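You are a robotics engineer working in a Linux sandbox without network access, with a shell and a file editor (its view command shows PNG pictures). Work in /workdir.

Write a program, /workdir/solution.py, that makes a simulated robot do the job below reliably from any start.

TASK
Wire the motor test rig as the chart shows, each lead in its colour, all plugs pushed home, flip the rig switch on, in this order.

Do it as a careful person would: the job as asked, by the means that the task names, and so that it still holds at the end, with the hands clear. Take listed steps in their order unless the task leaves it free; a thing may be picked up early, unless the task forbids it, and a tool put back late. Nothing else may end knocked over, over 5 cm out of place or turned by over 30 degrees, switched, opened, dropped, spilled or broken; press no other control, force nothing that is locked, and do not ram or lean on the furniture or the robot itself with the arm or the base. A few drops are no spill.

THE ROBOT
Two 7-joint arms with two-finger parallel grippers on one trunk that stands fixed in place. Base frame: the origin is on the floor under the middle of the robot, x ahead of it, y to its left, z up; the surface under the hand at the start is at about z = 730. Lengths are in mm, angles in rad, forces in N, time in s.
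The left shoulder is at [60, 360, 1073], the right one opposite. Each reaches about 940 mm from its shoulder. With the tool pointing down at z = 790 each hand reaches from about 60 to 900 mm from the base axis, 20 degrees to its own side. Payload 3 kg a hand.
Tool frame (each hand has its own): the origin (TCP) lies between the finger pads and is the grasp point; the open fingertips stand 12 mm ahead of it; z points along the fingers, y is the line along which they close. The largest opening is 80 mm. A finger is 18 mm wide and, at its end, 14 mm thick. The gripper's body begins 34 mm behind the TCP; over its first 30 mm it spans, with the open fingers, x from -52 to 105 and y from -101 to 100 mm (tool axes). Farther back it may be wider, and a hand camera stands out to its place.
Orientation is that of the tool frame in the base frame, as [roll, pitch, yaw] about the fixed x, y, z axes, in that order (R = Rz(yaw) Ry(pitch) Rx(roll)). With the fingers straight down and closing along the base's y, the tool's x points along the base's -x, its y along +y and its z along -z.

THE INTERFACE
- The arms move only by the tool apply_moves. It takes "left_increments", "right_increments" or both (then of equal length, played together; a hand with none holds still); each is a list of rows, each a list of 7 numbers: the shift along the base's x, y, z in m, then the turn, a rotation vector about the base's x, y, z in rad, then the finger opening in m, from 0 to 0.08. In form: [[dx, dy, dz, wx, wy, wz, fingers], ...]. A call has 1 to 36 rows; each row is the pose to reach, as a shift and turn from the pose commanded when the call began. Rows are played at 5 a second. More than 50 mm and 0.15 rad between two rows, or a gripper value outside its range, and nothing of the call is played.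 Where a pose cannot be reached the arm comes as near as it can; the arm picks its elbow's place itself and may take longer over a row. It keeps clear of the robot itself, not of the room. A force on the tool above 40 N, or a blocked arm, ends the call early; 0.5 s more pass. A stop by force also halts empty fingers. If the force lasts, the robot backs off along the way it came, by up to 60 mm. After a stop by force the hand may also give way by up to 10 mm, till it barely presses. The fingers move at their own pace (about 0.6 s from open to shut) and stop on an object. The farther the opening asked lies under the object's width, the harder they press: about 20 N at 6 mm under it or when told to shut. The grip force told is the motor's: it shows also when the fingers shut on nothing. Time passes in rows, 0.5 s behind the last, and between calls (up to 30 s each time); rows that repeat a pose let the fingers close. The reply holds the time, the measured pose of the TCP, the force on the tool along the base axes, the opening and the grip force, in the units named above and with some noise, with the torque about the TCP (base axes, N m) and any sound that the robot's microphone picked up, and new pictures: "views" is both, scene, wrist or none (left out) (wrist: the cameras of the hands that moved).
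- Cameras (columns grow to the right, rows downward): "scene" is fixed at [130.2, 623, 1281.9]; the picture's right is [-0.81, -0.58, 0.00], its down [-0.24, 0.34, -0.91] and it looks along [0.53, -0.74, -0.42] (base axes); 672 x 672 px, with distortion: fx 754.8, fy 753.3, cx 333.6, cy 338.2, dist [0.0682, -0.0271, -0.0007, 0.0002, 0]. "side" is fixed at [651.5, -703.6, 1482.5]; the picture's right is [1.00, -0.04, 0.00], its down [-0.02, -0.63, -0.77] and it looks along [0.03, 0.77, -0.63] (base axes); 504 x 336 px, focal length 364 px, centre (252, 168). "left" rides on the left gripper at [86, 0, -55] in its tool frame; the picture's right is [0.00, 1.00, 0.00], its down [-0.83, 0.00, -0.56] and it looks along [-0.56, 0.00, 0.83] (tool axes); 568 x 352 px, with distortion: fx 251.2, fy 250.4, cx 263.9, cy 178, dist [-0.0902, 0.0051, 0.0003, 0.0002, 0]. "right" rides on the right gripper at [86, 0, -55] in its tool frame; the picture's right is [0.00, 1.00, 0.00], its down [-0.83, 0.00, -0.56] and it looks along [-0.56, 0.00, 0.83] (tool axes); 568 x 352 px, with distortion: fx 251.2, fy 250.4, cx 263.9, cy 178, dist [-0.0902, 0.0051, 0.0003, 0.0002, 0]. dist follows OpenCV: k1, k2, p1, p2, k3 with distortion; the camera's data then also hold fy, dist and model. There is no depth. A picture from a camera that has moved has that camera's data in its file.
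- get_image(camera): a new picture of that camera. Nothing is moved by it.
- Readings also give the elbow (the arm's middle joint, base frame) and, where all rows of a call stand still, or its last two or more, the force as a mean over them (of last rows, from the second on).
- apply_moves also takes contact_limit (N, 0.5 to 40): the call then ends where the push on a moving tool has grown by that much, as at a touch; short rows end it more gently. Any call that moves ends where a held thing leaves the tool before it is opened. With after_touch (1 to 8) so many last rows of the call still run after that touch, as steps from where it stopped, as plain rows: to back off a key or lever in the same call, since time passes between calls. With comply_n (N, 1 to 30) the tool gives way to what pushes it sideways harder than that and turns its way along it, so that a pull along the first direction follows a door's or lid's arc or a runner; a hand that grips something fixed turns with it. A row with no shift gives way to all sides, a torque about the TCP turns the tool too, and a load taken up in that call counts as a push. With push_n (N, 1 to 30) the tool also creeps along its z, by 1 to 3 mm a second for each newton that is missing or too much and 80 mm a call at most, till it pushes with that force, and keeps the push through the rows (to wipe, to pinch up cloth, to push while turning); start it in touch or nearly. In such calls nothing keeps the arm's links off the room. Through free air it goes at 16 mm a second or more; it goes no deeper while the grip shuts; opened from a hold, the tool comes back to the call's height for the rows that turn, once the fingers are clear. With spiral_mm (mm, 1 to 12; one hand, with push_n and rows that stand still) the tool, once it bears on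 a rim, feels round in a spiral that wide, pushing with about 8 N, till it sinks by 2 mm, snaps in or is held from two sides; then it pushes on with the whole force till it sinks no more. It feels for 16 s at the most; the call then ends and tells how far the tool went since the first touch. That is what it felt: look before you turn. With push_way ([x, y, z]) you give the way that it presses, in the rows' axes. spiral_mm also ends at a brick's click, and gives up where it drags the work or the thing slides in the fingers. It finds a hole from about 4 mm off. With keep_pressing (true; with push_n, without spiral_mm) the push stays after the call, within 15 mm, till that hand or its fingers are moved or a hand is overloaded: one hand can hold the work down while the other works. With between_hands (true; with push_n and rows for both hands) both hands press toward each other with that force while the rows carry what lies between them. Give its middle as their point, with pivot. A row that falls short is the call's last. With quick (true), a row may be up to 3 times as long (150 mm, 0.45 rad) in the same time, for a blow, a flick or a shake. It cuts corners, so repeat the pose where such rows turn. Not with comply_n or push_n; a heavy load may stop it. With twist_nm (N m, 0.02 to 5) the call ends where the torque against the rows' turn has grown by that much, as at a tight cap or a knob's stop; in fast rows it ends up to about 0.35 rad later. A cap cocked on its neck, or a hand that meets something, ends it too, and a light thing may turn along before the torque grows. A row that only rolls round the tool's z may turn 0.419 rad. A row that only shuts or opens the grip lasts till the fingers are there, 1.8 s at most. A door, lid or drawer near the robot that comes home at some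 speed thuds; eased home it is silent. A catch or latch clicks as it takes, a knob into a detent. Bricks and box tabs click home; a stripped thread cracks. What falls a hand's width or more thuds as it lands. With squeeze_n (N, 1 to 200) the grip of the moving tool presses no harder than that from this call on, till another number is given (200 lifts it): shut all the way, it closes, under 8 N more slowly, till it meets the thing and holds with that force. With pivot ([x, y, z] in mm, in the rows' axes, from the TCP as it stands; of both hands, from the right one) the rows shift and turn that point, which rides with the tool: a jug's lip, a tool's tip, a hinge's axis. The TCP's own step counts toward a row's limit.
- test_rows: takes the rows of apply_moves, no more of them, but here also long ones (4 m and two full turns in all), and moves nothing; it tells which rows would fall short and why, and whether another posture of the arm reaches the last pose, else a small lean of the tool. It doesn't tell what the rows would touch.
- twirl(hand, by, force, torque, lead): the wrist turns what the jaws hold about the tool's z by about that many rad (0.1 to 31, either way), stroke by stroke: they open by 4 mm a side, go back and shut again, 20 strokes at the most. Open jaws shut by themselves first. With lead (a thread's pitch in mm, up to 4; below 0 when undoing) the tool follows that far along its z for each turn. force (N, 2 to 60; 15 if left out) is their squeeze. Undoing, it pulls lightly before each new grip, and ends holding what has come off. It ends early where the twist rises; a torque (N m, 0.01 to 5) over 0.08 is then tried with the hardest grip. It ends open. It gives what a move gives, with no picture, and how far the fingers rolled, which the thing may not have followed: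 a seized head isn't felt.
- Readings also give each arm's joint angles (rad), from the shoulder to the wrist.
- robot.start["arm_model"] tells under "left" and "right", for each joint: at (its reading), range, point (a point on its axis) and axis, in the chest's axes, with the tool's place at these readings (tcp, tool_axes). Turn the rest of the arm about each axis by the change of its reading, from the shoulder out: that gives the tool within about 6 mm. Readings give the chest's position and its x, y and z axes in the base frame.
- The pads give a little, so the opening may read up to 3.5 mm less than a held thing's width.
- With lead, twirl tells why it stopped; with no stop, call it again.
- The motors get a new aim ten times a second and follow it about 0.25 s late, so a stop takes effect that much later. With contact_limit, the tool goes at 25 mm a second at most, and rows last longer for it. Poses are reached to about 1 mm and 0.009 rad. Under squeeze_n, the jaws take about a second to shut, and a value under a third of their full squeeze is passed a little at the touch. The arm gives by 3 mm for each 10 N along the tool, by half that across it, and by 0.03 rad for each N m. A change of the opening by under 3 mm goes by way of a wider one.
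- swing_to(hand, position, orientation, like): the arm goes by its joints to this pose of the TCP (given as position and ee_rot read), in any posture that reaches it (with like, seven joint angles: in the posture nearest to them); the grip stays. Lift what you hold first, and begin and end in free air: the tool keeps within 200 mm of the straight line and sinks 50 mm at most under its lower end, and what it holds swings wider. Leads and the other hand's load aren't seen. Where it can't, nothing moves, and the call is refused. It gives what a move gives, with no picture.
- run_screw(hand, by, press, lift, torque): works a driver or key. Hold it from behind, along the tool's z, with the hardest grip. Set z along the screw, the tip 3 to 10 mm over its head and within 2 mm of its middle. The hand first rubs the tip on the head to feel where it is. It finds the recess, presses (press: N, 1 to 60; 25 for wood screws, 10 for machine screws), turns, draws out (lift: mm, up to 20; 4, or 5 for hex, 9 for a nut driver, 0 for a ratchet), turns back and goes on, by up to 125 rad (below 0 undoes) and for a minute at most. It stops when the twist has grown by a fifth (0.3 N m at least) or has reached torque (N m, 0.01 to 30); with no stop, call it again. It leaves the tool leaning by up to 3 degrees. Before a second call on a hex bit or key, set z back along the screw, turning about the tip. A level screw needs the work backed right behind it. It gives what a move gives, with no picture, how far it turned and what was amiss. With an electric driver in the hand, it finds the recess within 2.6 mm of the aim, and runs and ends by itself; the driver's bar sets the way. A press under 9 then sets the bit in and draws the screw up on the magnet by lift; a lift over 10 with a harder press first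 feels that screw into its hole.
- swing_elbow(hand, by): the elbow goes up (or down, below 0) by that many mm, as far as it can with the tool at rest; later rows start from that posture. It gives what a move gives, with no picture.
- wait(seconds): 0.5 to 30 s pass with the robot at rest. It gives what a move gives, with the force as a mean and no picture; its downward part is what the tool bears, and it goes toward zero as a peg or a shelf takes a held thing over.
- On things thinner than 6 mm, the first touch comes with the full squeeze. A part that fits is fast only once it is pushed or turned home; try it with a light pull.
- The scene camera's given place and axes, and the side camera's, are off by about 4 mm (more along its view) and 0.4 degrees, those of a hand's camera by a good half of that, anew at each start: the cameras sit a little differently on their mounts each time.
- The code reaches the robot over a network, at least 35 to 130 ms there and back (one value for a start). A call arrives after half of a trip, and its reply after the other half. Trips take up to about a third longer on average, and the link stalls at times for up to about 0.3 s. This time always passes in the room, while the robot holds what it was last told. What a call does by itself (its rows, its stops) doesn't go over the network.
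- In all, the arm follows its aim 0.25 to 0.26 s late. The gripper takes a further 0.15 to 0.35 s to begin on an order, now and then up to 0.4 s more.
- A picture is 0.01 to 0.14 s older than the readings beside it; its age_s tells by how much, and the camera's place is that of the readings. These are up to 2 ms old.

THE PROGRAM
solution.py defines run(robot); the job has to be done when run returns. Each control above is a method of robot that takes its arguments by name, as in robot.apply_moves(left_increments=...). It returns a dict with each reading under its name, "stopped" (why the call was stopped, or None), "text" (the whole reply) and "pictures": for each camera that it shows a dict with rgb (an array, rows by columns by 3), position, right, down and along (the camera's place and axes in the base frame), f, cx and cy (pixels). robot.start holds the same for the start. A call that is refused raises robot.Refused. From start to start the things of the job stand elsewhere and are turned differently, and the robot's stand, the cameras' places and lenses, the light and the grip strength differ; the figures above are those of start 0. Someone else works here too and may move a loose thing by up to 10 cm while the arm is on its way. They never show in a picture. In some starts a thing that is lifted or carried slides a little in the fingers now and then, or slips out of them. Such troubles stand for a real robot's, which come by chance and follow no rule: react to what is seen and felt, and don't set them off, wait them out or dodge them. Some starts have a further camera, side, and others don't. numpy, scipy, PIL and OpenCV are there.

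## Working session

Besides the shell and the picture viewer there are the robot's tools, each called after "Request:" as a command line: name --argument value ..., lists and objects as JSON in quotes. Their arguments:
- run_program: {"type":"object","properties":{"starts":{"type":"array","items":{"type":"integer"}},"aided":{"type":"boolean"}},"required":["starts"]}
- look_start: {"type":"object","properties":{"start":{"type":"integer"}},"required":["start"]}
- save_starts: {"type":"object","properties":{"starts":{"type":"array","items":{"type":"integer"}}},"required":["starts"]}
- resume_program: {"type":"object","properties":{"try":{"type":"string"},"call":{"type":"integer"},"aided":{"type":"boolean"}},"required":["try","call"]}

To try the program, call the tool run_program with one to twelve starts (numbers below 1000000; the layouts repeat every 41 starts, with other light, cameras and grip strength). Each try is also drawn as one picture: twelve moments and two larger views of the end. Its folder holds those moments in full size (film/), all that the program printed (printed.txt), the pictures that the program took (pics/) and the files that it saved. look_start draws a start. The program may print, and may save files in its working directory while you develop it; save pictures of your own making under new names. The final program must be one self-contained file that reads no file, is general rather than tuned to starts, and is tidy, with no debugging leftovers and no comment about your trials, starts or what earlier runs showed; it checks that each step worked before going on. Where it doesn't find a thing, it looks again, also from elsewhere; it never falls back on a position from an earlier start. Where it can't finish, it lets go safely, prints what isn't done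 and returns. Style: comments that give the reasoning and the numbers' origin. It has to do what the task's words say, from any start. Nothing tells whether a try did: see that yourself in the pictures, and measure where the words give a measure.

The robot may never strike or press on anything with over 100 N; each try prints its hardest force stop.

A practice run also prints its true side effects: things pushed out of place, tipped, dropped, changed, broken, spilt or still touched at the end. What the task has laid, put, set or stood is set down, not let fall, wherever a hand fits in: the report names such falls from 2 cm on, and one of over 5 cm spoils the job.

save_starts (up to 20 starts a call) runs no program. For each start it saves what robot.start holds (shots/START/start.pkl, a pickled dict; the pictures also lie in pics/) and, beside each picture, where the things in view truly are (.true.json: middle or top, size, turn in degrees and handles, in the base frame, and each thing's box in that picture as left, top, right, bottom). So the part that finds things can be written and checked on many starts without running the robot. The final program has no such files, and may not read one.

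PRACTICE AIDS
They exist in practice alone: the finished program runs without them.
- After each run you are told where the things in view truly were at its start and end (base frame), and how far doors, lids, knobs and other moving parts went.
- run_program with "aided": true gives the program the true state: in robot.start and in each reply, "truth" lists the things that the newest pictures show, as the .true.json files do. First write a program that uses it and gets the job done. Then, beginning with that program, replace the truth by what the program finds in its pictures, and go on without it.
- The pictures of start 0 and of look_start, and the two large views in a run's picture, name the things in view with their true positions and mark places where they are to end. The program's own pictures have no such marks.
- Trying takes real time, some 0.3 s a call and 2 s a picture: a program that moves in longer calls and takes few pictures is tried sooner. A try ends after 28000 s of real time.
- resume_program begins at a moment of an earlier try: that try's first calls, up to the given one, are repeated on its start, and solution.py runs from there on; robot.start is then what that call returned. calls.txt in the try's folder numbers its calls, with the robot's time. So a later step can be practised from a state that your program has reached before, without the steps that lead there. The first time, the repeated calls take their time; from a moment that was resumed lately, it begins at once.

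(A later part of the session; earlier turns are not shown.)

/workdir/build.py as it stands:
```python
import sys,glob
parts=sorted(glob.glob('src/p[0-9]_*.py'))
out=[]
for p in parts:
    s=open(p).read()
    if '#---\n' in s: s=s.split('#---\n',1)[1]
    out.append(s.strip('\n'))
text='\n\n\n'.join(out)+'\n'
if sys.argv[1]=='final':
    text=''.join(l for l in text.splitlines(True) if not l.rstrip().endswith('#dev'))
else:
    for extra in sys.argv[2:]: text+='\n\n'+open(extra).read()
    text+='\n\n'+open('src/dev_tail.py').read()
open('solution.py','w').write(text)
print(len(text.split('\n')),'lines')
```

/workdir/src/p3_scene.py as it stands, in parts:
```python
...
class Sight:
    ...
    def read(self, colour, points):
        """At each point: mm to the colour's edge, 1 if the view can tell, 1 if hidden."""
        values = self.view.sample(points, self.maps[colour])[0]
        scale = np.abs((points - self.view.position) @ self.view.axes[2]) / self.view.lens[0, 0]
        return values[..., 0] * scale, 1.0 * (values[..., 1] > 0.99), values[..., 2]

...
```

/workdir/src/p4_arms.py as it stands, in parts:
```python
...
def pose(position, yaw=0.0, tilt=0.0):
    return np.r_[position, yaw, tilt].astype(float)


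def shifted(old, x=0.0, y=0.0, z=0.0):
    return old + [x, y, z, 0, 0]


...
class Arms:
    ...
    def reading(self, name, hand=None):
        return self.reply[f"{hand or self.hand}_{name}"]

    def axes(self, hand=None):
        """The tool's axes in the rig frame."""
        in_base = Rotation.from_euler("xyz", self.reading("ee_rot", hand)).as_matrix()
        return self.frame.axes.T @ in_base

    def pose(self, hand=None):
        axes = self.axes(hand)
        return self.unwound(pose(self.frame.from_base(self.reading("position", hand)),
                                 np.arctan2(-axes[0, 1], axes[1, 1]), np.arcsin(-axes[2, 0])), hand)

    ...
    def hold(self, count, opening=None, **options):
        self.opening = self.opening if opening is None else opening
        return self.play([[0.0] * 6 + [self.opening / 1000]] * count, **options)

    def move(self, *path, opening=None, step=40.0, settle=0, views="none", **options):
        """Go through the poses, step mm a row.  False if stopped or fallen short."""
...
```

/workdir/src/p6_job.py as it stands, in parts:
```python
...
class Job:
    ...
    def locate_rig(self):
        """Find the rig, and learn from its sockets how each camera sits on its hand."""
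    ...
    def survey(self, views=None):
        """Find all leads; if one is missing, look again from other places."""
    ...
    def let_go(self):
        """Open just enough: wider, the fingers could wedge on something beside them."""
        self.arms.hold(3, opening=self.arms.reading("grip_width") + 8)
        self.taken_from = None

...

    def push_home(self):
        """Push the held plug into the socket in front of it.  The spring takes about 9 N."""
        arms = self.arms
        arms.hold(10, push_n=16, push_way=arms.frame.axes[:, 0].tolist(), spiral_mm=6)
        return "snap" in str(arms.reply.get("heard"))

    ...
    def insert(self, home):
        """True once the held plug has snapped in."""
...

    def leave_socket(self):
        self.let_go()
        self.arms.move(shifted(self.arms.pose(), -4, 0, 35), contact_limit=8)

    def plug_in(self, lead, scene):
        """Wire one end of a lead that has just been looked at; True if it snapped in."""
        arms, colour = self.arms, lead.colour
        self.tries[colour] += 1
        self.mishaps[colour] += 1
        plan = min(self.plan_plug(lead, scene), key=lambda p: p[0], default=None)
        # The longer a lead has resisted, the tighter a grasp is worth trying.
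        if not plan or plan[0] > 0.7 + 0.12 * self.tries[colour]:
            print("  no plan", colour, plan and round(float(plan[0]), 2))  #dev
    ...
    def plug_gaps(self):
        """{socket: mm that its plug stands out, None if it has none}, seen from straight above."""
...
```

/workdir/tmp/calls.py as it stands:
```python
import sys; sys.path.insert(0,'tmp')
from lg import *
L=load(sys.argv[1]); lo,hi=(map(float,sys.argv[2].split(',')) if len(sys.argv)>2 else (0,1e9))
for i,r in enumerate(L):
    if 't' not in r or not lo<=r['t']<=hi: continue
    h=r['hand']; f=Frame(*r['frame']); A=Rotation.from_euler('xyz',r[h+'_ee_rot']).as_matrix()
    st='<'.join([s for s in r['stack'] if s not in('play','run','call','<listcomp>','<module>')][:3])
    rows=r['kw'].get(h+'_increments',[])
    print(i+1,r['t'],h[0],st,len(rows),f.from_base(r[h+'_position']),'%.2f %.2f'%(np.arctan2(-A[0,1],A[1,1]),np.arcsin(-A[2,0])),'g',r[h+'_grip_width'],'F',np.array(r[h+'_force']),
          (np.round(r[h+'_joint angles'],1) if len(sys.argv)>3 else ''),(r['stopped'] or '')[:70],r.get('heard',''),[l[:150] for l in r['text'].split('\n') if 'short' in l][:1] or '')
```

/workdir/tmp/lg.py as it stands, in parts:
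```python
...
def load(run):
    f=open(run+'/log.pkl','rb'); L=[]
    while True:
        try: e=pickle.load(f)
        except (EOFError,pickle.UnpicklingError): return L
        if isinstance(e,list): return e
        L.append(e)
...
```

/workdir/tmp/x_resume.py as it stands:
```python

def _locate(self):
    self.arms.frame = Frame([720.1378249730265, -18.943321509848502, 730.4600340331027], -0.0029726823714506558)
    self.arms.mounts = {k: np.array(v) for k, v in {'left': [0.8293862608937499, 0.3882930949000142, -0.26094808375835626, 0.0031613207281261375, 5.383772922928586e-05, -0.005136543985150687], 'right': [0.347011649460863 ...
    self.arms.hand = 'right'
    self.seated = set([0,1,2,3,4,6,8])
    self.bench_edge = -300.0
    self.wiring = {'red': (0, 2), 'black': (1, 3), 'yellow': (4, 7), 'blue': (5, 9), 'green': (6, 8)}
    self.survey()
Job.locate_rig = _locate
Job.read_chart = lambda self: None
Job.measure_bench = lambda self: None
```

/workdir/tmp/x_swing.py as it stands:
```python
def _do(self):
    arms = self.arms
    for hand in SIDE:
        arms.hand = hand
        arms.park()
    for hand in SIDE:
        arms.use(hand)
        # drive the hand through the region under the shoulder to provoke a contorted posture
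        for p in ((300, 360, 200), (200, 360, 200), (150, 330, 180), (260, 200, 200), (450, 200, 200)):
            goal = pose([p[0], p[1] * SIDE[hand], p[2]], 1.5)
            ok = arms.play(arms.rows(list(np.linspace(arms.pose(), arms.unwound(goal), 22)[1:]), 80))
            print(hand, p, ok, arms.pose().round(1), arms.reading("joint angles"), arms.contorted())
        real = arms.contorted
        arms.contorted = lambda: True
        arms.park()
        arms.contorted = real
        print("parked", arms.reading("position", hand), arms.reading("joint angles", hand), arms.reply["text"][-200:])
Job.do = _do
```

```bash
cd /workdir; python tmp/calls.py runs/018_start75 940,990; python - <<'E'
import sys; sys.path.insert(0,'tmp')
from lg import *
L=load('runs/018_start75')
for i,r in enumerate(L):
    if 'push_home' in r.get('stack',[]):
        print(i+1, r['t'], r['text'][:900].replace('\n',' | ') if r['t']>900 else [l for l in r['text'].split('\n') if 'spiral' in l or 'since' in l])
E
cat tmp/mkresume.py
```

```text
331 941.2 r move<travel<look_from 5 [ -46.3 -254.9  154.4] -0.00 -0.35 g 79.7 F [-0.1 -0.4  1. ]    
332 942.8 r move<travel<look_from 5 [-130.2 -183.4  153.6] -0.00 -0.35 g 79.7 F [ 0.7  0.5 -0.4]    
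333 948.6 r move<travel<look_from 18 [-152.6 -154.   103.8] -1.36 0.18 g 21.3 F [-0.3 -0.4  0.2]    
334 952.4 r move<take<plug_in 2 [-153.8 -155.    25.6] -1.36 0.17 g 21.3 F [0.5 0.5 0.1]    
335 953.4 r move<trim<take 2 [-154.4 -153.2   25.9] -1.36 0.17 g 21.3 F [ 1.  -0.6 -0.9]    
336 954.5 r move<take<plug_in 3 [-154.8 -153.2   16.7] -1.35 0.17 g 21.3 F [ 0.3 -0.6  0. ]    
337 955.9 r move<take<plug_in 4 [-154.4 -153.8   13.6] -1.36 0.17 g 21.3 F [ 0.6 -0.2  0.3]    
338 957.3 r hold<take<plug_in 3 [-154.4 -153.7   13.6] -1.36 0.17 g 10.8 F [ 0.6 -0.9 -0.4]    
339 960.9 r move<present<plug_in 2 [-153.2 -154.5   88.7] -1.36 0.17 g 10.8 F [0.9 0.  0.4]    
340 966.5 r move<present<plug_in 25 [-135.9 -125.9   92.7] -0.01 -0.30 g 10.8 F [ 0.1  0.5 -2. ]    
341 968.4 r move<insert<plug_in 5 [ -50.1 -119.1   80.2] 0.00 0.22 g 10.8 F [ 0.2 -0.3  0.4]    
342 970.0 r move<insert<plug_in 1 [ -35.  -118.2   59.4] 0.00 0.23 g 10.8 F [-0.5  0.7  0. ]    
343 971.0 r move<trim<insert 2 [ -35.  -115.1   60.7] 0.00 0.23 g 10.7 F [-0.1  0.4 -1.1]    
344 972.0 r move<trim<insert 2 [ -35.3 -116.4   61.6] 0.00 0.23 g 10.7 F [-0.2  0.  -0.8]    
345 983.3 r hold<push_home<insert 10 [ -16.1 -117.    62.7] 0.01 0.20 g 10.7 F [-0.7  0.1 -1.7]  stopped in row 10 (right hand): it sank and bears again, or is held fr snap 
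346 984.7 r hold<let_go<leave_socket 3 [ -16.  -117.    62.7] 0.01 0.20 g 18.6 F [0.2 0.9 0.1]    
347 986.6 r move<leave_socket<plug_in 1 [ -21.8 -116.8   97.3] 0.01 0.20 g 18.6 F [-0.3 -0.4 -0.4]    
348 988.9 r move<rise<travel 2 [ -19.8 -116.3  140.3] 0.01 0.20 g 18.6 F [ 0.8 -0.1 -0.4]    
62 186.6 ['the left tool went since the first touch: [5.8, 0.2, 0.2]']
82 232.3 ['the left tool went since the first touch: [5.9, 0.0, 0.3]']
127 374.8 ['the left tool went since the first touch: [13.3, 0.6, 0.6]']
146 428.3 ['the right tool went since the first touch: [6.1, 0.0, -0.1]']
192 563.4 ['the right tool went since the first touch: [6.2, 0.1, 0.1]']
212 612.9 ['the right tool went since the first touch: [5.9, -0.1, 0.4]']
260 752.3 ['the right tool went since the first touch: [6.1, 0.0, 0.4]']
281 801.5 ['the right tool went since the first touch: [6.1, 0.0, 0.3]']
326 930.9 t: 930.9 | left_position: [427.8, 539.2, 1025.9] | left_ee_rot: [3.138, 0.0, -3.135] | left_force: [0.4, 0.6, -0.7] | left_mean force: [0.05, 0.04, 0.06] | left_ft_torque: [0.01, -0.05, 0.01] | left_grip_width: 80.0 | left_gripper_force: 0.0 | left_joint angles: [-0.23, -0.374, -0.218, 2.58, -0.103, 0.929, -0.367] | left_elbow: [17.8, 369.8, 1399.5] | right_position: [707.0, -104.5, 791.5] | right_ee_rot: [-3.138, 0.136, 3.138] | right_force: [-1.0, -0.5, 0.7] | right_mean force: [-4.69, 0.24, -0.93] | right_ft_torque: [0.03, -0.04, 0.03] | right_grip_width: 10.5 | right_gripper_force: 26.3 | right_joint angles: [0.358, 0.785, 0.026, 1.695, -0.138, 0.541, 0.49] | right_elbow: [324.3, -262.5, 1238.5] | right joints allow a turn about the tool's z of: [2.094, -4.538] | the right tool went since the first touch: [5.9, 0.2, 0.2] | chest position: [0.2, 0.0, 1073.1] | chest axes: [[1.0, 0.0, 0.0], [0.0, 1.0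, 0.0], [0.0, 0.0, 1.0]] | hear
345 983.3 t: 983.3 | left_position: [427.9, 539.2, 1025.9] | left_ee_rot: [3.138, 0.0, -3.135] | left_force: [0.6, 0.0, 0.2] | left_mean force: [-0.09, 0.06, 0.05] | left_ft_torque: [0.0, -0.02, -0.01] | left_grip_width: 80.0 | left_gripper_force: 0.1 | left_joint angles: [-0.23, -0.374, -0.218, 2.58, -0.103, 0.929, -0.367] | left_elbow: [17.8, 369.8, 1399.5] | right_position: [704.2, -236.1, 793.0] | right_ee_rot: [3.135, 0.199, -3.133] | right_force: [-0.7, 0.1, -1.7] | right_mean force: [-6.93, 0.5, -1.15] | right_ft_torque: [0.01, -0.02, 0.02] | right_grip_width: 10.7 | right_gripper_force: 26.5 | right_joint angles: [0.073, 0.684, 0.108, 1.922, -0.26, 0.351, 0.375] | right_elbow: [322.1, -333.0, 1265.0] | right joints allow a turn about the tool's z of: [2.443, -4.538] | the right tool went since the first touch: [5.4, -0.3, 3.4] | chest position: [0.2, 0.0, 1073.1] | chest axes: [[1.0, 0.0, 0.0], [0.0, 1.0, 0.0], [0.0, 0.0, 1.0]] | hear
"""mkresume.py run call 'seated' -> tmp/x_resume.py"""
import sys; sys.path.insert(0,'tmp')
from lg import *
L=load('runs/'+sys.argv[1]); r=L[int(sys.argv[2])-1]; f,m=L[-1]['frame'],L[-1]['mounts']
print(r['t'],r['stack'][:6])
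open('tmp/x_resume.py','w').write(f'''
def _locate(self):
    self.arms.frame = Frame({f[0].tolist()}, {float(f[1])})
    self.arms.mounts = {{k: np.array(v) for k, v in {dict((k,v.tolist()) for k,v in m.items())}.items()}}
    self.arms.hand = {r['hand']!r}
    self.seated = set({sys.argv[3]})
    self.bench_edge = -300.0
    self.wiring = {{'red': (0, 2), 'black': (1, 3), 'yellow': (4, 7), 'blue': (5, 9), 'green': (6, 8)}}
    self.survey()
Job.locate_rig = _locate
Job.read_chart = lambda self: None
Job.measure_bench = lambda self: None
''')
```

```bash
cd /workdir; cat > tmp/went.py <<'E'
import sys,glob,re; sys.path.insert(0,'tmp')
from lg import *
out=[]
for d in sorted(glob.glob('runs/01[5789]_*')+glob.glob('runs/02*')):
    try: L=load(d)
    except Exception as e: continue
    for i,r in enumerate(L):
        if 'push_home' in r.get('stack',[]):
            m=re.search(r'first touch: \[(.*?)\]',r['text'])
            out.append((d[5:],i+1,[float(x) for x in m.group(1).split(',')] if m else None,r.get('heard'),r['stack'][3:5]))
print(len(out))
a=np.array([o[2] for o in out if o[2]])
print(np.percentile(a[:,0],[0,1,5,25,50,75,95,100]))
for o in out:
    if not o[2] or o[2][0]<5.7 or (o[2][0]<8 and np.hypot(*o[2][1:])>1.5) or o[3]!='snap': print(o)
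print([k for k in r])
E
python tmp/went.py
```

```text
355
[ 0.2  5.4  5.7  5.9  6.1  6.3 13.3 15.2]
('015_start42', 377, [5.5, -0.1, 0.0], 'snap', ['insert', 'plug_in'])
('015_start45', 187, [7.2, -0.7, 1.8], 'snap', ['insert', 'plug_in'])
('015_start45', 280, [7.9, 0.0, 3.1], None, ['insert', 'plug_in'])
('015_start45', 314, [7.5, -0.3, 0.5], None, ['insert', 'plug_in'])
('015_start45', 316, [5.4, 0.2, -0.1], 'snap', ['insert', 'plug_in'])
('015_start46', 288, [6.4, -0.1, 1.5], 'snap', ['insert', 'plug_in'])
('015_start47', 325, [7.4, 0.1, 0.3], None, ['insert', 'plug_in'])
('015_start48', 59, [5.6, 0.1, 0.3], 'snap', ['insert', 'plug_in'])
('015_start51', 76, [5.6, 0.0, 0.1], 'snap', ['insert', 'plug_in'])
('015_start51', 296, [7.1, 0.2, -1.9], 'snap', ['insert', 'plug_in'])
('017_start53', 62, [5.6, -0.2, 0.4], 'snap', ['insert', 'plug_in'])
('017_start54', 126, [5.6, -0.4, 0.3], 'snap', ['insert', 'plug_in'])
('017_start55', 213, [5.5, 0.0, 0.1], 'snap', ['insert', 'plug_in'])
('017_start58', 174, [9.7, -0.3, -1.8], None, ['insert', 'plug_in'])
('017_start58', 176, [5.4, -0.5, 0.7], 'snap', ['insert', 'plug_in'])
('017_start62', 237, [5.0, -0.2, 0.3], 'snap', ['insert', 'plug_in'])
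('017_start62', 380, [0.2, 0.6, 0.3], None, ['check_plugs', 'do'])
('017_start62', 392, [1.3, 1.1, 1.1], None, ['check_plugs', 'do'])
('018_start65', 317, [7.0, -0.9, 3.1], 'snap', ['insert', 'plug_in'])
('018_start71', 319, [5.4, 0.2, 0.1], 'snap', ['insert', 'plug_in'])
('018_start75', 345, [5.4, -0.3, 3.4], 'snap', ['insert', 'plug_in'])
['stopped', 'text', 't', 'left_position', 'left_ee_rot', 'left_force', 'left_ft_torque', 'left_grip_width', 'left_gripper_force', 'left_joint angles', 'left_elbow', 'right_position', 'right_ee_rot', 'right_force', 'right_ft_torque', 'right_grip_width', 'right_gripper_force', 'right_joint angles', 'right_elbow', "left joints allow a turn about the tool's z of", 'chest position', 'chest axes', 'pictures', 'stack', 'call', 'kw', 'hand', 'frame', 'mounts']
```

```bash
cd /workdir; python tmp/mkresume.py 018_start75 345 "[0,1,2,3,4,5,6,8,9]"; python - <<'E'
s=open('/workdir/tmp/x_resume.py').read()
s=s.replace("    self.survey()\n","")
s+='''
def _do(self):
    self.locate_rig()
    arms=self.arms
    arms.opening=0
    print(arms.pose().round(2))
    self.let_go()
    print(arms.pose().round(2))
    arms.hold(3, opening=0)
    print(arms.pose().round(2), arms.reading("grip_width"))
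    arms.hold(8, push_n=16, push_way=arms.frame.axes[:, 0].tolist())
    print(arms.pose().round(2), arms.reading("force"), arms.reply["text"][-400:])
    self.leave_socket()
    self.seated.add(7)
    print(self.plug_gaps())
Job.do=_do
'''
open('/workdir/tmp/x_resume.py','w').write(s)
E
python build.py dev tmp/x_resume.py
```

```text
983.3 ['play', 'hold', 'push_home', 'insert', 'plug_in', 'finish_lead']
1791 lines
```

Request:
resume_program --try "018_start75" --call 345

```text
start 75: the program ran to its end; ended at 1014 s after 13 calls; force stops 0; side effects: none; picture: runs/019_start75/film.png
truly, at the start (base frame, mm): red test lead middle [591.0, 109.0, 733.0]; red test plug middle [659.0, 180.0, 736.0], turned 123.0 degrees; red test plug middle [684.0, 142.0, 736.0], turned 123.0 degrees; black test lead middle [549.0, -11.0, 733.0]; black test plug middle [647.0, -8.0, 736.0], turned 79.0 degrees; black test plug middle [638.0, -53.0, 736.0], turned 79.0 degrees; green test lead middle [588.0, -143.0, 735.0]; green test plug middle [677.0, -105.0, 736.0], turned 102.0 degrees; green test plug middle [686.0, -150.0, 736.0], turned 102.0 degrees; yellow test lead middle [482.0, -145.0, 733.0]; yellow test plug middle [577.0, -120.0, 736.0], turned 91.0 degrees; yellow test plug middle [577.0, -167.0, 736.0], turned 91.0 degrees; blue test lead middle [546.0, -276.0, 733.0]; blue test plug middle [642.0, -261.0, 736.0], turned 86.0 degrees; blue test plug middle [639.0, -307.0, 736.0], turned 86.0 degrees; rig switch middle [770.0, 57.0, 813.0], slid to 0.0 (shut 0.0, open 10.0)
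truly, at the end (base frame, mm): red test lead middle [623.0, 19.0, 759.0]; red test plug middle [712.0, 70.0, 783.0], turned 90.0 degrees; red test plug middle [712.0, -29.0, 783.0], turned 90.0 degrees; black test lead middle [623.0, -18.0, 760.0]; black test plug middle [712.0, 34.0, 783.0], turned 90.0 degrees; black test plug middle [712.0, -65.0, 783.0], turned 90.0 degrees; green test lead middle [624.0, -219.0, 758.0]; green test plug middle [713.0, -177.0, 783.0], turned 90.0 degrees; green test plug middle [713.0, -272.0, 783.0], turned 90.0 degrees; yellow test lead middle [626.0, -165.0, 763.0]; yellow test plug middle [713.0, -105.0, 783.0], turned 90.0 degrees; yellow test plug middle [713.0, -236.0, 783.0], turned 90.0 degrees; blue test lead middle [632.0, -222.0, 759.0]; blue test plug middle [713.0, -141.0, 783.0], turned 90.0 degrees; blue test plug middle [713.0, -308.0, 783.0], turned 90.0 degrees; rig switch middle [770.0, 57.0, 813.0], slid to 0.0 (shut 0.0, open 10.0)
truly, parts that move: rig switch slides from 0 (shut) to 10 (open) mm: 0 at the start, 0 to 0 on the way, 0 at the end
{0: np.float64(0.0), 1: np.float64(0.5), 2: np.float64(0.0), 3: np.float64(0.0), 4: np.float64(-0.25), 5: np.float64(1.5), 6: np.float64(0.0), 7: np.float64(-0.5), 8: np.float64(0.25), 9: np.float64(1.25)}
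Not done: the rig isn't switched on.
```

```bash
cd /workdir; cat runs/019_start75/dev.txt; python tmp/calls.py runs/019_start75 | head -8; python tmp/calls.py runs/018_start67 680,705
```

```text
[-1.6080e+01 -1.1699e+02  6.2610e+01  1.0000e-02  2.0000e-01]
[-1.5980e+01 -1.1699e+02  6.2610e+01  1.0000e-02  2.0000e-01]
[-1.6080e+01 -1.1709e+02  6.2510e+01  1.0000e-02  2.0000e-01] 10.7
[-1.4680e+01 -1.1679e+02  6.2510e+01  1.0000e-02  1.9000e-01] [-15.7, -0.4, 5.0] mean force: [-14.16, -0.88, 4.27]
right_ft_torque: [-0.05, -0.03, -0.06]
right_grip_width: 10.7
right_gripper_force: 25.9
right_joint angles: [0.072, 0.689, 0.11, 1.909, -0.258, 0.365, 0.372]
right_elbow: [321.0, -331.5, 1267.3]
right joints allow a turn about the tool's z of: [2.443, -4.538]
chest position: [-0.3, 0.0, 1073.1]
chest axes: [[1.0, 0.0, 0.0005], [0.0, 1.0, 0.0], [-0.0005, 0.0, 1.0]]
{0: np.float64(0.0), 1: np.float64(0.5), 2: np.float64(0.0), 3: np.float64(0.0), 4: np.float64(-0.25), 5: np.float64(1.5), 6: np.float64(0.0), 7: np.float64(-0.5), 8: np.float64(0.25), 9: np.float64(1.25)}
Not done: the rig isn't switched on.
1 984.7 r hold<let_go<_do 3 [ -16.  -117.    62.6] 0.01 0.20 g 18.5 F [-0.9  0.5  0.3]    
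2 986.2 r hold<_do<_run_code 3 [ -16.1 -117.1   62.5] 0.01 0.20 g 10.7 F [ 0.3 -0.4  0. ]    
3 988.4 r hold<_do<_run_code 8 [ -14.7 -116.8   62.5] 0.01 0.19 g 10.7 F [-15.7  -0.4   5. ]    
4 990.4 r hold<let_go<leave_socket 3 [ -14.8 -116.8   62.5] 0.01 0.19 g 18.5 F [0.3 1.  0.6]    
5 992.4 r move<leave_socket<_do 1 [ -11.5 -117.5   95.9] 0.01 0.19 g 18.5 F [0.1 0.2 0.2]    
6 994.7 r move<rise<travel 2 [ -12.5 -115.4  140.4] 0.01 0.20 g 18.5 F [ 0.7 -0.5  0.8]    
7 999.5 r move<travel<look_from 21 [ -74.8 -143.1  145.8] 2.36 -0.18 g 80.1 F [-0.4 -0.3 -0.7]    
8 1001.8 r move<travel<look_from 9 [ -96.8 -148.7  147.3] 3.14 -0.30 g 80.1 F [-0.5 -0.3  0.6]    
238 682.3 r move<travel<look_from 18 [-269.6  -51.8  101.4] 1.91 -0.00 g 14.0 F [-1.  -0.8 -0.9]    
239 686.1 r move<take<move_lead 2 [-269.9  -54.3   24.7] 1.91 -0.00 g 14.0 F [ 0.  -0.7 -0.8]    
240 687.0 r move<trim<take 2 [-270.5  -53.7   25.3] 1.91 -0.00 g 14.0 F [-0.7 -0.3 -0.4]    
241 688.4 r move<take<move_lead 4 [-270.5  -53.5   16.6] 1.91 0.01 g 14.0 F [-0.2 -0.1  0.1]    
242 690.1 r move<take<move_lead 5 [-270.8  -53.8   11.9] 1.90 -0.00 g 14.0 F [-0.7 -1.   1.1]  stopped in row 5 (right hand): the force on the tool passed its limit   
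243 691.7 r hold<take<move_lead 3 [-270.8  -53.8   12. ] 1.90 -0.00 g 1.7 F [-0.2  0.5  0.1]    
244 703.1 r move<move_lead<begin_lead 9 [-209.8  -56.2  263.9] 1.91 0.00 g 1.8 F [-0.2  0.3  1.3]    
```

```bash
cd /workdir; grep -n "NOT IN" -B12 -A14 runs/018_start71/dev.txt | cut -c1-170; grep -n FAILED -B5 -A8 runs/018_start73/dev.txt | cut -c1-170
```

```text
78-  note black ([0.15, 0.15, 1.17], [], [-152.0, 100.0, 2.0])
79-  note yellow ([0.13, 0.14, 0.83], [[-64.6, -110.1, 5.8, -0.2], [-55.9, -64.9, 5.5, -0.2]], [-213.0, -56.0, 2.0])
80-  note blue ([0.15, 0.15, 1.03], [], [-132.0, -102.0, 7.0])
81-  note green ([0.07, 0.09, 1.07], [[-109.0, 1.8, 5.5, 0.1], [-112.4, 47.6, 5.5, 0.1]], [-270.0, 16.0, 2.0])
82-    yellow  [0.34] 0.0
83-    green  [0.45] 0.2
84-744.6 move yellow right 0.34 31 [-211.2  -51.9   12.7    1.1    0. ] 3 [-280.  -250.    14.7    1.6    0. ]
85-  take [-0.6 -0.3 -0.5  0.  -0. ] 2.9
86-  note yellow ([0.12, 0.13, 0.64], [[-124.9, -283.4, 5.8, -0.0], [-132.8, -216.8, 6.5, -0.1]], [-281.0, -255.0, 2.0])
87-808.1 wire yellow 4 right 0.25 0
88-  take [ 0.9 -0.6  0.   0.  -0. ] 10.2
89-  held [-136.369, 23.166, 84.741, 0.0, -0.511] [-1.96 -0.    0.16  0.    0.04]
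90:  NOT IN None [-135.45   23.14   92.76    0.     -0.3 ] None
91-  note red ([0.15, 0.15, 0.97], [], [-152.0, 136.0, 3.0])
92-  note black ([0.15, 0.15, 1.09], [], [-153.0, 100.0, 2.0])
93-  note yellow ([0.12, 0.12, 0.72], [[-131.9, -219.6, 6.2, -0.1], [-141.9, -185.1, 5.5, 0.7]], [-279.0, -244.0, 2.0])
94-  note blue ([0.15, 0.15, 1.0], [], [-131.0, -102.0, 8.0])
95-  note green ([0.08, 0.11, 1.04], [[-108.8, 2.0, 5.5, 0.1], [-112.4, 47.9, 5.8, 0.1]], [-270.0, 16.0, 2.0])
96-    yellow  [1.06, 1.89] 0.0
97-    green  [4.02] 0.2
98-878.0 move yellow left 0.76 35 [-261.5 -259.6   12.7    6.1    0. ] 1 [-280.  -250.    14.7   -1.6    0. ]
99-  take [ 0.3  0.1  0.5 -0.   0. ] 2.6
100-  note yellow ([0.12, 0.15, 0.84], [[-113.4, -251.6, 5.5, -0.3], [-158.7, -313.5, 5.5, -0.3]], [-274.0, -227.0, 2.0])
101-950.0 wire yellow 4 right 0.25 0
102-  take [-0.5  0.4 -0.8 -0.   0. ] 10.3
103-  held [-134.833, 25.052, 83.083, -0.0, -0.464] [-0.17  0.    0.08  0.    0.01]
104-  in [ 0.8  0.3 -0.8 -0.  -0. ] 0.17
105-  note yellow ([0.12, 0.15, 0.89], [[-179.8, -161.0, 7.5, -1.6]], [-169.0, -1.0, 11.0])
106-997.0 wire yellow 7 left 0.39 -0.15
107-  take [ 0.7 -1.4 -0.6  0.  -0. ] 10.2
108-  held [-136.411, -126.203, 83.684, 0.003, -0.546] [-2.56 -0.01  0.06  0.    0.09]
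109:  NOT IN None [-135.59 -126.16   91.06    0.     -0.3 ] None
110-  note yellow ([0.13, 0.15, 0.83], [[-178.4, -160.5, 6.3, -1.4]], [-168.0, 3.0, 8.0])
111-1051.4 wire yellow 7 left 0.66 -0.3
112-  take [ 0.4  0.   0.7 -0.  -0. ] 10.2
113-  held [-134.007, -127.476, 80.822, -0.001, -0.446] [-1.01  0.   -0.08  0.   -0.03]
114-  in [-0.2 -0.3 -0.4  0.  -0. ] 0.19
115-  note red ([0.15, 0.15, 0.98], [], [-151.0, 136.0, 2.0])
116-  note black ([0.15, 0.15, 1.18], [], [-153.0, 100.0, 3.0])
117-  note yellow ([0.15, 0.15, 0.83], [], [-141.0, -52.0, 2.0])
118-  note blue ([0.15, 0.15, 1.05], [], [-129.0, -103.0, 3.0])
119-  note green ([0.1, 0.12, 1.1], [[-112.4, 47.9, 5.5, 0.1], [-109.0, 2.0, 5.5, 0.1]], [-270.0, 14.0, 2.0])
120-    green  [0.31] 0
121-1123.8 move green right 0.31 31 [-269.    13.9   12.7    1.7    0. ] 3 [-280.  -250.    14.7    1.6    0. ]
122-  take [ 0.4  0.1  0.4  0.  -0. ] 3.2
123-  note green ([0.1, 0.1, 1.02], [[-125.8, -285.2, 5.5, 0.0], [-125.5, -214.0, 6.0, 0.0]], [-282.0, -249.0, 2.0])
76-  take [-0.2 -0.4  0.   0.  -0. ] 10.3
77-  held [-134.775, 14.364, 80.669, -0.001, -0.463] [-0.84  0.   -0.33  0.    0.01]
78-  in [-0.4 -0.3  0.1 -0.  -0. ] 0.17
79-  note yellow ([0.11, 0.15, 0.94], [[-167.2, -174.8, 6.5, -1.6]], [-165.0, -9.0, 6.0])
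80-780.9 wire yellow 7 left 0.3 0
81:  take [ 1.   1.4 41.  -0.   0. ] FAILED
82-  note yellow ([0.13, 0.15, 0.78], [[-167.0, -174.8, 6.8, -1.6]], [-165.0, -9.0, 7.0])
83-819.0 wire yellow 7 left 0.41 -0.45
84-  take [-0.1  0.6 -0.4 -0.   0. ] 10.4
85-  held [-134.335, -127.616, 80.693, 0.005, -0.502] [ 0.99  0.01 -0.35  0.    0.03]
86-  in [-0.9 -0.1  0.  -0.  -0. ] 0.19
87-  note red ([0.15, 0.15, 0.9], [], [-151.0, 134.0, 1.0])
88-  note black ([0.15, 0.15, 0.97], [], [-154.0, 100.0, 3.0])
89-  note yellow ([0.15, 0.15, 0.79], [], [-141.0, -50.0, 2.0])
```

```bash
cd /workdir; python tmp/calls.py runs/018_start73 778,835 j | cut -c1-330; sed -n 1,156p src/p5_plan.py
```

```text
255 779.2 r move<travel<look_from 5 [ -66.  -288.2  154.8] -0.00 -0.35 g 79.6 F [ 0.  -0.6 -1.3] [ 0.3  0.3 -0.1  2.1  0.1  1.1  0.1]   
256 780.9 r move<travel<look_from 5 [-146.8 -219.6  152.9] -0.00 -0.35 g 79.6 F [-0.3 -1.3 -0.3] [ 0.4  0.2 -0.   2.3  0.2  1.   0.3]   
257 786.0 r move<park<use 12 [-189.8 -573.8  298.5] -0.00 -0.00 g 79.6 F [-0.1 -0.5 -0.5] [ 0.  -0.4 -0.5  2.6 -0.2  1.  -0.3]   
258 791.3 l move<travel<look_from 21 [-167.6 -171.   103.4] -1.57 0.17 g 19.4 F [ 0.   1.4 -0.5] [ 2.9 -1.7 -1.6  1.9 -1.7  1.4  0. ]   
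259 794.0 l move<take<plug_in 2 [-166.  -169.2   55.1] -1.57 0.17 g 19.4 F [-1.   0.   1.2] [ 2.9 -1.7 -1.7  1.9 -1.8  1.3  0. ]   ['left hand out of reach, approached as far as the arm can: row 2 (row 2: joint 1, 2 at its end (1 is at the shoulder); short by 30.0 mm and 0.0 rad)']
260 798.1 l move<rise<take 3 [-166.6 -169.   140.1] -1.57 0.17 g 19.4 F [0.  0.2 1.1] [ 2.9 -1.5 -1.7  1.9 -1.5  1.3  0. ]   
261 802.7 l move<park<use 20 [-191.3  508.8  299.1] 0.01 0.00 g 80.1 F [ 0.3 -0.4  0.7] [ 1.  -1.4 -1.2  2.4 -1.1  1.7  0.4]   
262 807.0 l move<travel<look_from 18 [-189.9 -110.1  156.6] -0.01 -0.35 g 80.1 F [ 0.6 -0.5 -0.8] [ 2.8 -1.2 -1.8  1.9 -0.9  1.3  1.4]   
263 811.2 l move<park<use 18 [-190.2  508.7  298.3] -0.01 -0.00 g 80.1 F [-0.1 -0.3  0.5] [ 1.1 -1.4 -1.2  2.4 -1.2  1.7  0.4]   
264 817.4 l move<travel<look_from 20 [-111.8 -179.5  156.1] 0.01 -0.35 g 80.1 F [-0.1  0.6  0.4] [ 0.9  0.8 -0.2  1.4  0.4  1.3  0.6]   
265 819.0 l move<travel<look_from 5 [-189.3 -250.7  152.7] -0.00 -0.35 g 80.1 F [-0.4 -0.3 -0.2] [ 1.   0.8 -0.1  1.4  0.4  1.2  0.7]   
266 825.9 l move<travel<look_from 23 [-166.8 -168.9  103.1] -2.05 0.16 g 28.9 F [-0.6  0.   0.4] [ 0.7  0.6  0.2  1.9  0.1  0.6 -1.3]   
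267 829.8 l move<take<plug_in 2 [-166.1 -172.8   26.7] -2.02 0.17 g 28.9 F [-0.3  0.5  0.4] [ 0.7  0.8  0.2  1.9  0.1  0.5 -1.3]   
268 830.8 l move<trim<take 2 [-165.9 -170.7   25.9] -2.02 0.17 g 28.9 F [-0.7  0.6 -0.1] [ 0.7  0.7  0.2  1.9  0.1  0.4 -1.3]   
269 832.1 l move<take<plug_in 3 [-166.  -170.4   16.9] -2.02 0.17 g 28.9 F [-0.3 -0.9 -0.4] [ 0.7  0.8  0.2  1.9  0.1  0.4 -1.3]   
270 833.5 l move<take<plug_in 4 [-166.1 -170.4   13.7] -2.02 0.18 g 28.9 F [-0.3 -0.2 -0.4] [ 0.7  0.8  0.2  1.9  0.1  0.4 -1.3]   
from p4_arms import *
#---
# --------------------------------------------------------------------------------------
# Where a hand fits
# --------------------------------------------------------------------------------------
PLUG_TILT = 0.17        # the least that keeps the hand's front off the motor is 0.12
GRIP_BEHIND = 13.0      # pads' middle behind the shoulder: 4 mm stay free for going home
CABLE_OPENING = 14.0    # 5 mm to spare on either side of a cable
LOOP_REACH = 158.0      # how far a wired lead hangs out in front of its sockets
TIP_ROOM = 0.7          # under the fingertips, when they take something off the bench


def underside(opening):
    """Points on the hand's lower faces, in tool axes: (fingertips, the rest)."""
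    def patch(xs, ys, z):
        return grid(np.linspace(*xs), np.linspace(*ys), [z]).reshape(-1, 3)

    def pair(points):
        return np.r_[points, points * [1, -1, 1]]
    inner = opening / 2
    tips = pair(patch((-FINGER_HALF_WIDTH, FINGER_HALF_WIDTH, 5),
                      (inner, inner + FINGER_THICKNESS, 4), FINGER_TIP))
    return tips, np.r_[pair(patch((-9, 9, 3), (inner + 20, inner + 27, 2), -22.0)),       # knuckles
                       patch((-21, 21, 5), (-101, 101, 21), -34.0),                       # body
                       patch((-52, -30, 3), (-30, 30, 7), -42.0),                         # box
                       patch((73, 105, 4), (-17, 17, 4), -47.0),                          # camera
                       patch((-46, 46, 5), (-46, 46, 5), -100.0)]                         # wrist


def placed(points, goal):
    return goal[:3] + points @ tool_axes(*goal[3:]).T


def hits_rig(goal, opening, seated, margin=5.0):
    """Whether the hand, coming down to the pose, would touch the rig or a plug in it."""
    x, y, z = placed(np.vstack(underside(opening)), goal).T
    # With the stiff start of its cable, a plug stands 45 mm out of its socket.
    plugs = tuple((-45, 0, SOCKET_Y[k] - 6, SOCKET_Y[k] + 6, SOCKET_Z + 6) for k in seated)
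    return any(((x > x0 - margin) & (x < x1 + margin) & (y > y0 - margin) & (y < y1 + margin)
                & (z < top + margin)).any() for x0, x1, y0, y1, top in RIG_BLOCKS + plugs)


def crowding(scene, colour, goal, opening):
    """How much leads are in the way of a grasp: 0 none, from 1 on the fingers would meet one."""
    tips, rest = (placed(points, goal) for points in underside(opening))
    between = grid([-9, -3, 3, 9], np.linspace(-0.4, 0.4, 5) * opening, [FINGER_TIP])

    def above(points, heights):
        return (points[:, None] + np.outer(heights, [0, 0, 1])).reshape(-1, 3)
    way_down = np.r_[1.5, 5, 9, np.arange(14, 80, 6)]
    fingers, jaws = above(tips, way_down), above(placed(between.reshape(-1, 3), goal), way_down)
    body = above(rest[rest[:, 2] < 80], [0, 8, 16, 24])
    nearest, pressed = np.inf, 0
    for other in COLOURS:
        at_fingers, at_jaws, at_body = np.split(scene.gap(other, np.r_[fingers, jaws, body]),
                                                np.cumsum([len(fingers), len(jaws)]))
        nearest = min(nearest, at_fingers.min(), at_jaws.min() if other != colour else np.inf)
        pressed += (at_body < 1).sum()
    # Poses are reached to 1 mm.  A hanging cable gives way to the hand's body.
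    return (np.interp(nearest, [-2, 0.3, 1.5, 4, 9], [2, 1, 0.5, 0.15, 0])
            + 0.6 * np.tanh(pressed / 10))


def tcp_height(tilt):
    """The TCP's height when the lowest corner of the fingertips just clears the bench."""
    return TIP_ROOM + FINGER_TIP * np.cos(tilt) + FINGER_HALF_WIDTH * np.sin(abs(tilt))


def plug_grasp(plug, yaw):
    """The pose and opening for taking a plug; shutting the jaws turns it to the hand's yaw."""
    askew = abs(wrap(yaw - plug[3]))
    opening = 2 * (PLUG_RADIUS / np.cos(askew) + FINGER_HALF_WIDTH * np.tan(askew) + 4)
    middle = on_plug(plug, GRIP_BEHIND)
    z = tcp_height(PLUG_TILT) + max(middle[2] - PLUG_RADIUS - 4, 0)
    back = (z - middle[2]) * np.tan(PLUG_TILT) * heading(yaw)
    return pose([*(middle - back)[:2], z], yaw, PLUG_TILT), opening


def socket_pose(socket, gap=0.0):
    """Where the hand is when the plug that it took off the bench stands gap mm from home."""
    above = tcp_height(PLUG_TILT) - PLUG_RADIUS
    behind = gap + GRIP_BEHIND + above * np.tan(PLUG_TILT)
    return pose(SOCKETS[socket] + [-behind, 0, above], 0, PLUG_TILT)


def in_jaws(points, goal, opening):
    """Which points are over or under the fingers and the gap between them."""
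    x, y, _ = ((points - goal[:3]) @ about_z(goal[3])).T
    return (np.abs(x) < FINGER_HALF_WIDTH + 3) & (np.abs(y) < opening / 2 + FINGER_THICKNESS + 2)


def cable_grasps(lead, index):
    """Poses for pinching the cable at a point of its curve, with the camera on either side."""
    piece = lead.curve[index - 2:index + 3]
    # The jaws shut across the upright plane that the piece lies in.
    way = np.linalg.svd(piece[:, :2] - piece[:, :2].mean(0))[2][0]
    way *= np.sign(way @ (piece[0] - piece[-1])[:2]) or 1
    middle = (piece.mean(0) + lead.curve[index]) / 2
    goal = pose([*middle[:2], tcp_height(0) + max(middle[2] - 8, 0)], np.arctan2(way[1], way[0]))
    # Only this piece may get between the jaws: cable above the pads would hang on them later.
    rest = np.r_[lead.ends, lead.curve[:max(index - 6, 0)], lead.curve[index + 7:]]
    if (rest[in_jaws(rest, goal, CABLE_OPENING), 2] > goal[2] - FINGER_TIP - 4).any() or (
            lead.curve[in_jaws(lead.curve, goal, CABLE_OPENING), 2] > goal[2] + 4).any():
        return []
    return [goal, goal + [0, 0, 0, np.pi, 0]]


def laid_lead(colour, x, y):
    """A lead as it comes to lie in a U with its bend at x, y; its legs settle 74 mm apart."""
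    turn = np.linspace(0, np.pi, 61)
    curve = np.c_[x + (LEAD_SPAN - 20) * (1 - np.sin(turn)), y + 37 * np.tanh(3 * np.cos(turn)),
                  np.full(61, CABLE_RADIUS)]
    plugs = [np.array([x + LEAD_SPAN, y + side, PLUG_RADIUS, 0, 0]) for side in (37, -37)]
    return Lead(colour, plugs, curve)


def loose_end(colour, x, y, side):
    """The last 90 mm of a half-wired lead, with the plug at x, y and pointing to that side."""
    plug = np.array([x, y, PLUG_RADIUS, side * np.pi / 2, 0])
    tail = PLUG_LENGTH + np.arange(0.0, 60, CABLE_STEP)
    return Lead(colour, [plug], on_plug(plug, tail[:, None]))


def nearness(lead, others, spare=0.0):
    """0 with room round the lead; 1 or more if it crosses another, or one is at its plugs."""
    if not others:
        return 0.0
    theirs = np.vstack([other.points for other in others])[:, :2]
    # A finger needs 30 mm from the middle of one plug to the middle of the next.
    at_plugs = distances(lead.ends[:, :2], theirs).min(initial=99)
    return (ramp(at_plugs - spare, 48, 22) ** 2
            + ramp(distances(lead.points[:, :2], theirs).min(initial=99), 14, 4))


def lifting_path(grasp, lead, covered, bench_edge, top):
    """From lying to hanging; never beyond the bench, in case the lead slips from the fingers."""
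    x, y, z = grasp[:3]
    if covered:
        # Drawn out backwards and low, the plugs slide under the wired leads, taper first.
        spots = [(min(x, bench_edge + 20), y, max(z, 35)), (bench_edge + 25, y, 120),
                 (bench_edge + 90, y, top)]
    else:
        # Peeled off towards its plugs, it leaves what lies on it where it was.
        half_x, half_y, _ = (grasp[:3] + (lead.curve[0] + lead.curve[-1]) / 2) / 2
        spots = [(np.clip(half_x, bench_edge + 90, -90), np.clip(half_y, -270, 290), top)]
    return [pose(spot, *grasp[3:]) for spot in spots]


def laying_path(end, length):
    """From hanging to lying: once the pins touch, the hand backs away and keeps the legs taut.

    A leg that is longer than the room in front of the rig comes to lie in a curve.
    """
    room = min(length, (-35 - end[0]) / 1.08)
    return [shifted(end, room * ahead, 0, length * up)
            for ahead, up in ((1.08, 1.12), (0.71, 0.85), (0.33, 0.62), (0.08, 0.3), (0, 0))]
```

```bash
cd /workdir; python - <<'E'
s=open('/workdir/tmp/x_resume.py').read()
s=s.replace("    arms.hold(8, push_n=16, push_way=arms.frame.axes[:, 0].tolist())\n","    arms.move(shifted(arms.pose(), x=10), step=1, contact_limit=12)\n")
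s=s.replace("    print(self.plug_gaps())\n","")
open('/workdir/tmp/x_resume.py','w').write(s)
E
python build.py dev tmp/x_resume.py
```

```text
1790 lines
```

Request:
resume_program --try "018_start75" --call 345

```text
start 75: the program ran to its end; ended at 998 s after 7 calls; force stops 0; side effects: none; picture: runs/020_start75/film.png
truly, at the start (base frame, mm): red test lead middle [591.0, 109.0, 733.0]; red test plug middle [659.0, 180.0, 736.0], turned 123.0 degrees; red test plug middle [684.0, 142.0, 736.0], turned 123.0 degrees; black test lead middle [549.0, -11.0, 733.0]; black test plug middle [647.0, -8.0, 736.0], turned 79.0 degrees; black test plug middle [638.0, -53.0, 736.0], turned 79.0 degrees; green test lead middle [588.0, -143.0, 735.0]; green test plug middle [677.0, -105.0, 736.0], turned 102.0 degrees; green test plug middle [686.0, -150.0, 736.0], turned 102.0 degrees; yellow test lead middle [482.0, -145.0, 733.0]; yellow test plug middle [577.0, -120.0, 736.0], turned 91.0 degrees; yellow test plug middle [577.0, -167.0, 736.0], turned 91.0 degrees; blue test lead middle [546.0, -276.0, 733.0]; blue test plug middle [642.0, -261.0, 736.0], turned 86.0 degrees; blue test plug middle [639.0, -307.0, 736.0], turned 86.0 degrees; rig switch middle [770.0, 57.0, 813.0], slid to 0.0 (shut 0.0, open 10.0)
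truly, at the end (base frame, mm): red test lead middle [623.0, 19.0, 759.0]; red test plug middle [712.0, 70.0, 783.0], turned 90.0 degrees; red test plug middle [712.0, -29.0, 783.0], turned 90.0 degrees; black test lead middle [623.0, -18.0, 760.0]; black test plug middle [712.0, 34.0, 783.0], turned 90.0 degrees; black test plug middle [712.0, -65.0, 783.0], turned 90.0 degrees; green test lead middle [624.0, -219.0, 758.0]; green test plug middle [713.0, -177.0, 783.0], turned 90.0 degrees; green test plug middle [713.0, -272.0, 783.0], turned 90.0 degrees; yellow test lead middle [626.0, -165.0, 763.0]; yellow test plug middle [713.0, -105.0, 783.0], turned 90.0 degrees; yellow test plug middle [713.0, -236.0, 783.0], turned 90.0 degrees; blue test lead middle [632.0, -222.0, 759.0]; blue test plug middle [713.0, -141.0, 783.0], turned 90.0 degrees; blue test plug middle [713.0, -308.0, 783.0], turned 90.0 degrees; rig switch middle [770.0, 57.0, 813.0], slid to 0.0 (shut 0.0, open 10.0)
truly, parts that move: rig switch slides from 0 (shut) to 10 (open) mm: 0 at the start, 0 to 0 on the way, 0 at the end
stopped in row 7 (right hand): the force on the tool changed by as much as was asked; the commanded pose now lies on the row's line, as far along as the tool got
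Not done: the rig isn't switched on.
```

```bash
cd /workdir; d=$(ls -d runs/020*); cat $d/dev.txt; python tmp/calls.py $d | head -8
```

```text
[-1.6080e+01 -1.1699e+02  6.2610e+01  1.0000e-02  2.0000e-01]
[-1.5980e+01 -1.1699e+02  6.2610e+01  1.0000e-02  2.0000e-01]
[-1.6080e+01 -1.1709e+02  6.2510e+01  1.0000e-02  2.0000e-01] 10.7
[-1.4480e+01 -1.1659e+02  6.2610e+01  1.0000e-02  2.0000e-01] [0.8, -0.6, -0.6] 8, 0.096, 1.913, -0.265, 0.36, 0.387]
right_elbow: [322.3, -328.2, 1261.9]
right joints allow a turn about the tool's z of: [2.443, -4.538]
chest position: [0.2, 0.0, 1073.1]
chest axes: [[1.0, 0.0, 0.0], [0.0, 1.0, 0.0], [0.0, 0.0, 1.0]]
stopped in row 7 (right hand): the force on the tool changed by as much as was asked; the commanded pose now lies on the row's line, as far along as the tool got
Not done: the rig isn't switched on.
1 984.7 r hold<let_go<_do 3 [ -16.  -117.    62.6] 0.01 0.20 g 18.5 F [-0.9  0.5  0.3]    
2 986.2 r hold<_do<_run_code 3 [ -16.1 -117.1   62.5] 0.01 0.20 g 10.7 F [ 0.3 -0.4  0. ]    
3 988.1 r move<_do<_run_code 11 [ -14.5 -116.6   62.6] 0.01 0.20 g 10.7 F [ 0.8 -0.6 -0.6]  stopped in row 7 (right hand): the force on the tool changed by as muc  
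4 989.7 r hold<let_go<leave_socket 3 [ -14.6 -116.6   61.5] 0.01 0.20 g 18.8 F [ 0.  -0.5 -0.5]    
5 991.7 r move<leave_socket<_do 1 [ -18.2 -115.5   97.3] 0.01 0.20 g 18.8 F [0.3 0.2 0.2]    
6 994.1 r move<rise<park 2 [ -20.5 -115.1  138.7] 0.01 0.20 g 18.8 F [0.2 0.1 0.8]    
7 997.5 r move<park<clear_hands 14 [-288.  -422.1  301.7] -0.00 0.00 g 79.9 F [-0.1  0.3  0.1]    
```

```bash
cd /workdir; python - <<'E'
p='src/p6_job.py'
s=open(p).read()
old='''    def leave_socket(self):
        self.let_go()
        self.arms.move(shifted(self.arms.pose(), -4, 0, 35), contact_limit=8)
'''
new='''    def leave_socket(self):
        """Push the plug to its stop with a new grip, and let go of it.

        Held askew, a plug snaps in 1 to 2 mm short of the stop; once free, it straightens.
        """
        arms = self.arms
        self.let_go()
        arms.hold(3, opening=0)
        arms.move(shifted(arms.pose(), x=10), step=1, contact_limit=12)
        self.let_go()
        arms.move(shifted(arms.pose(), -4, 0, 35), contact_limit=8)
'''
assert old in s
open(p,'w').write(s.replace(old,new))
E
python build.py dev
```

```text
1770 lines
```

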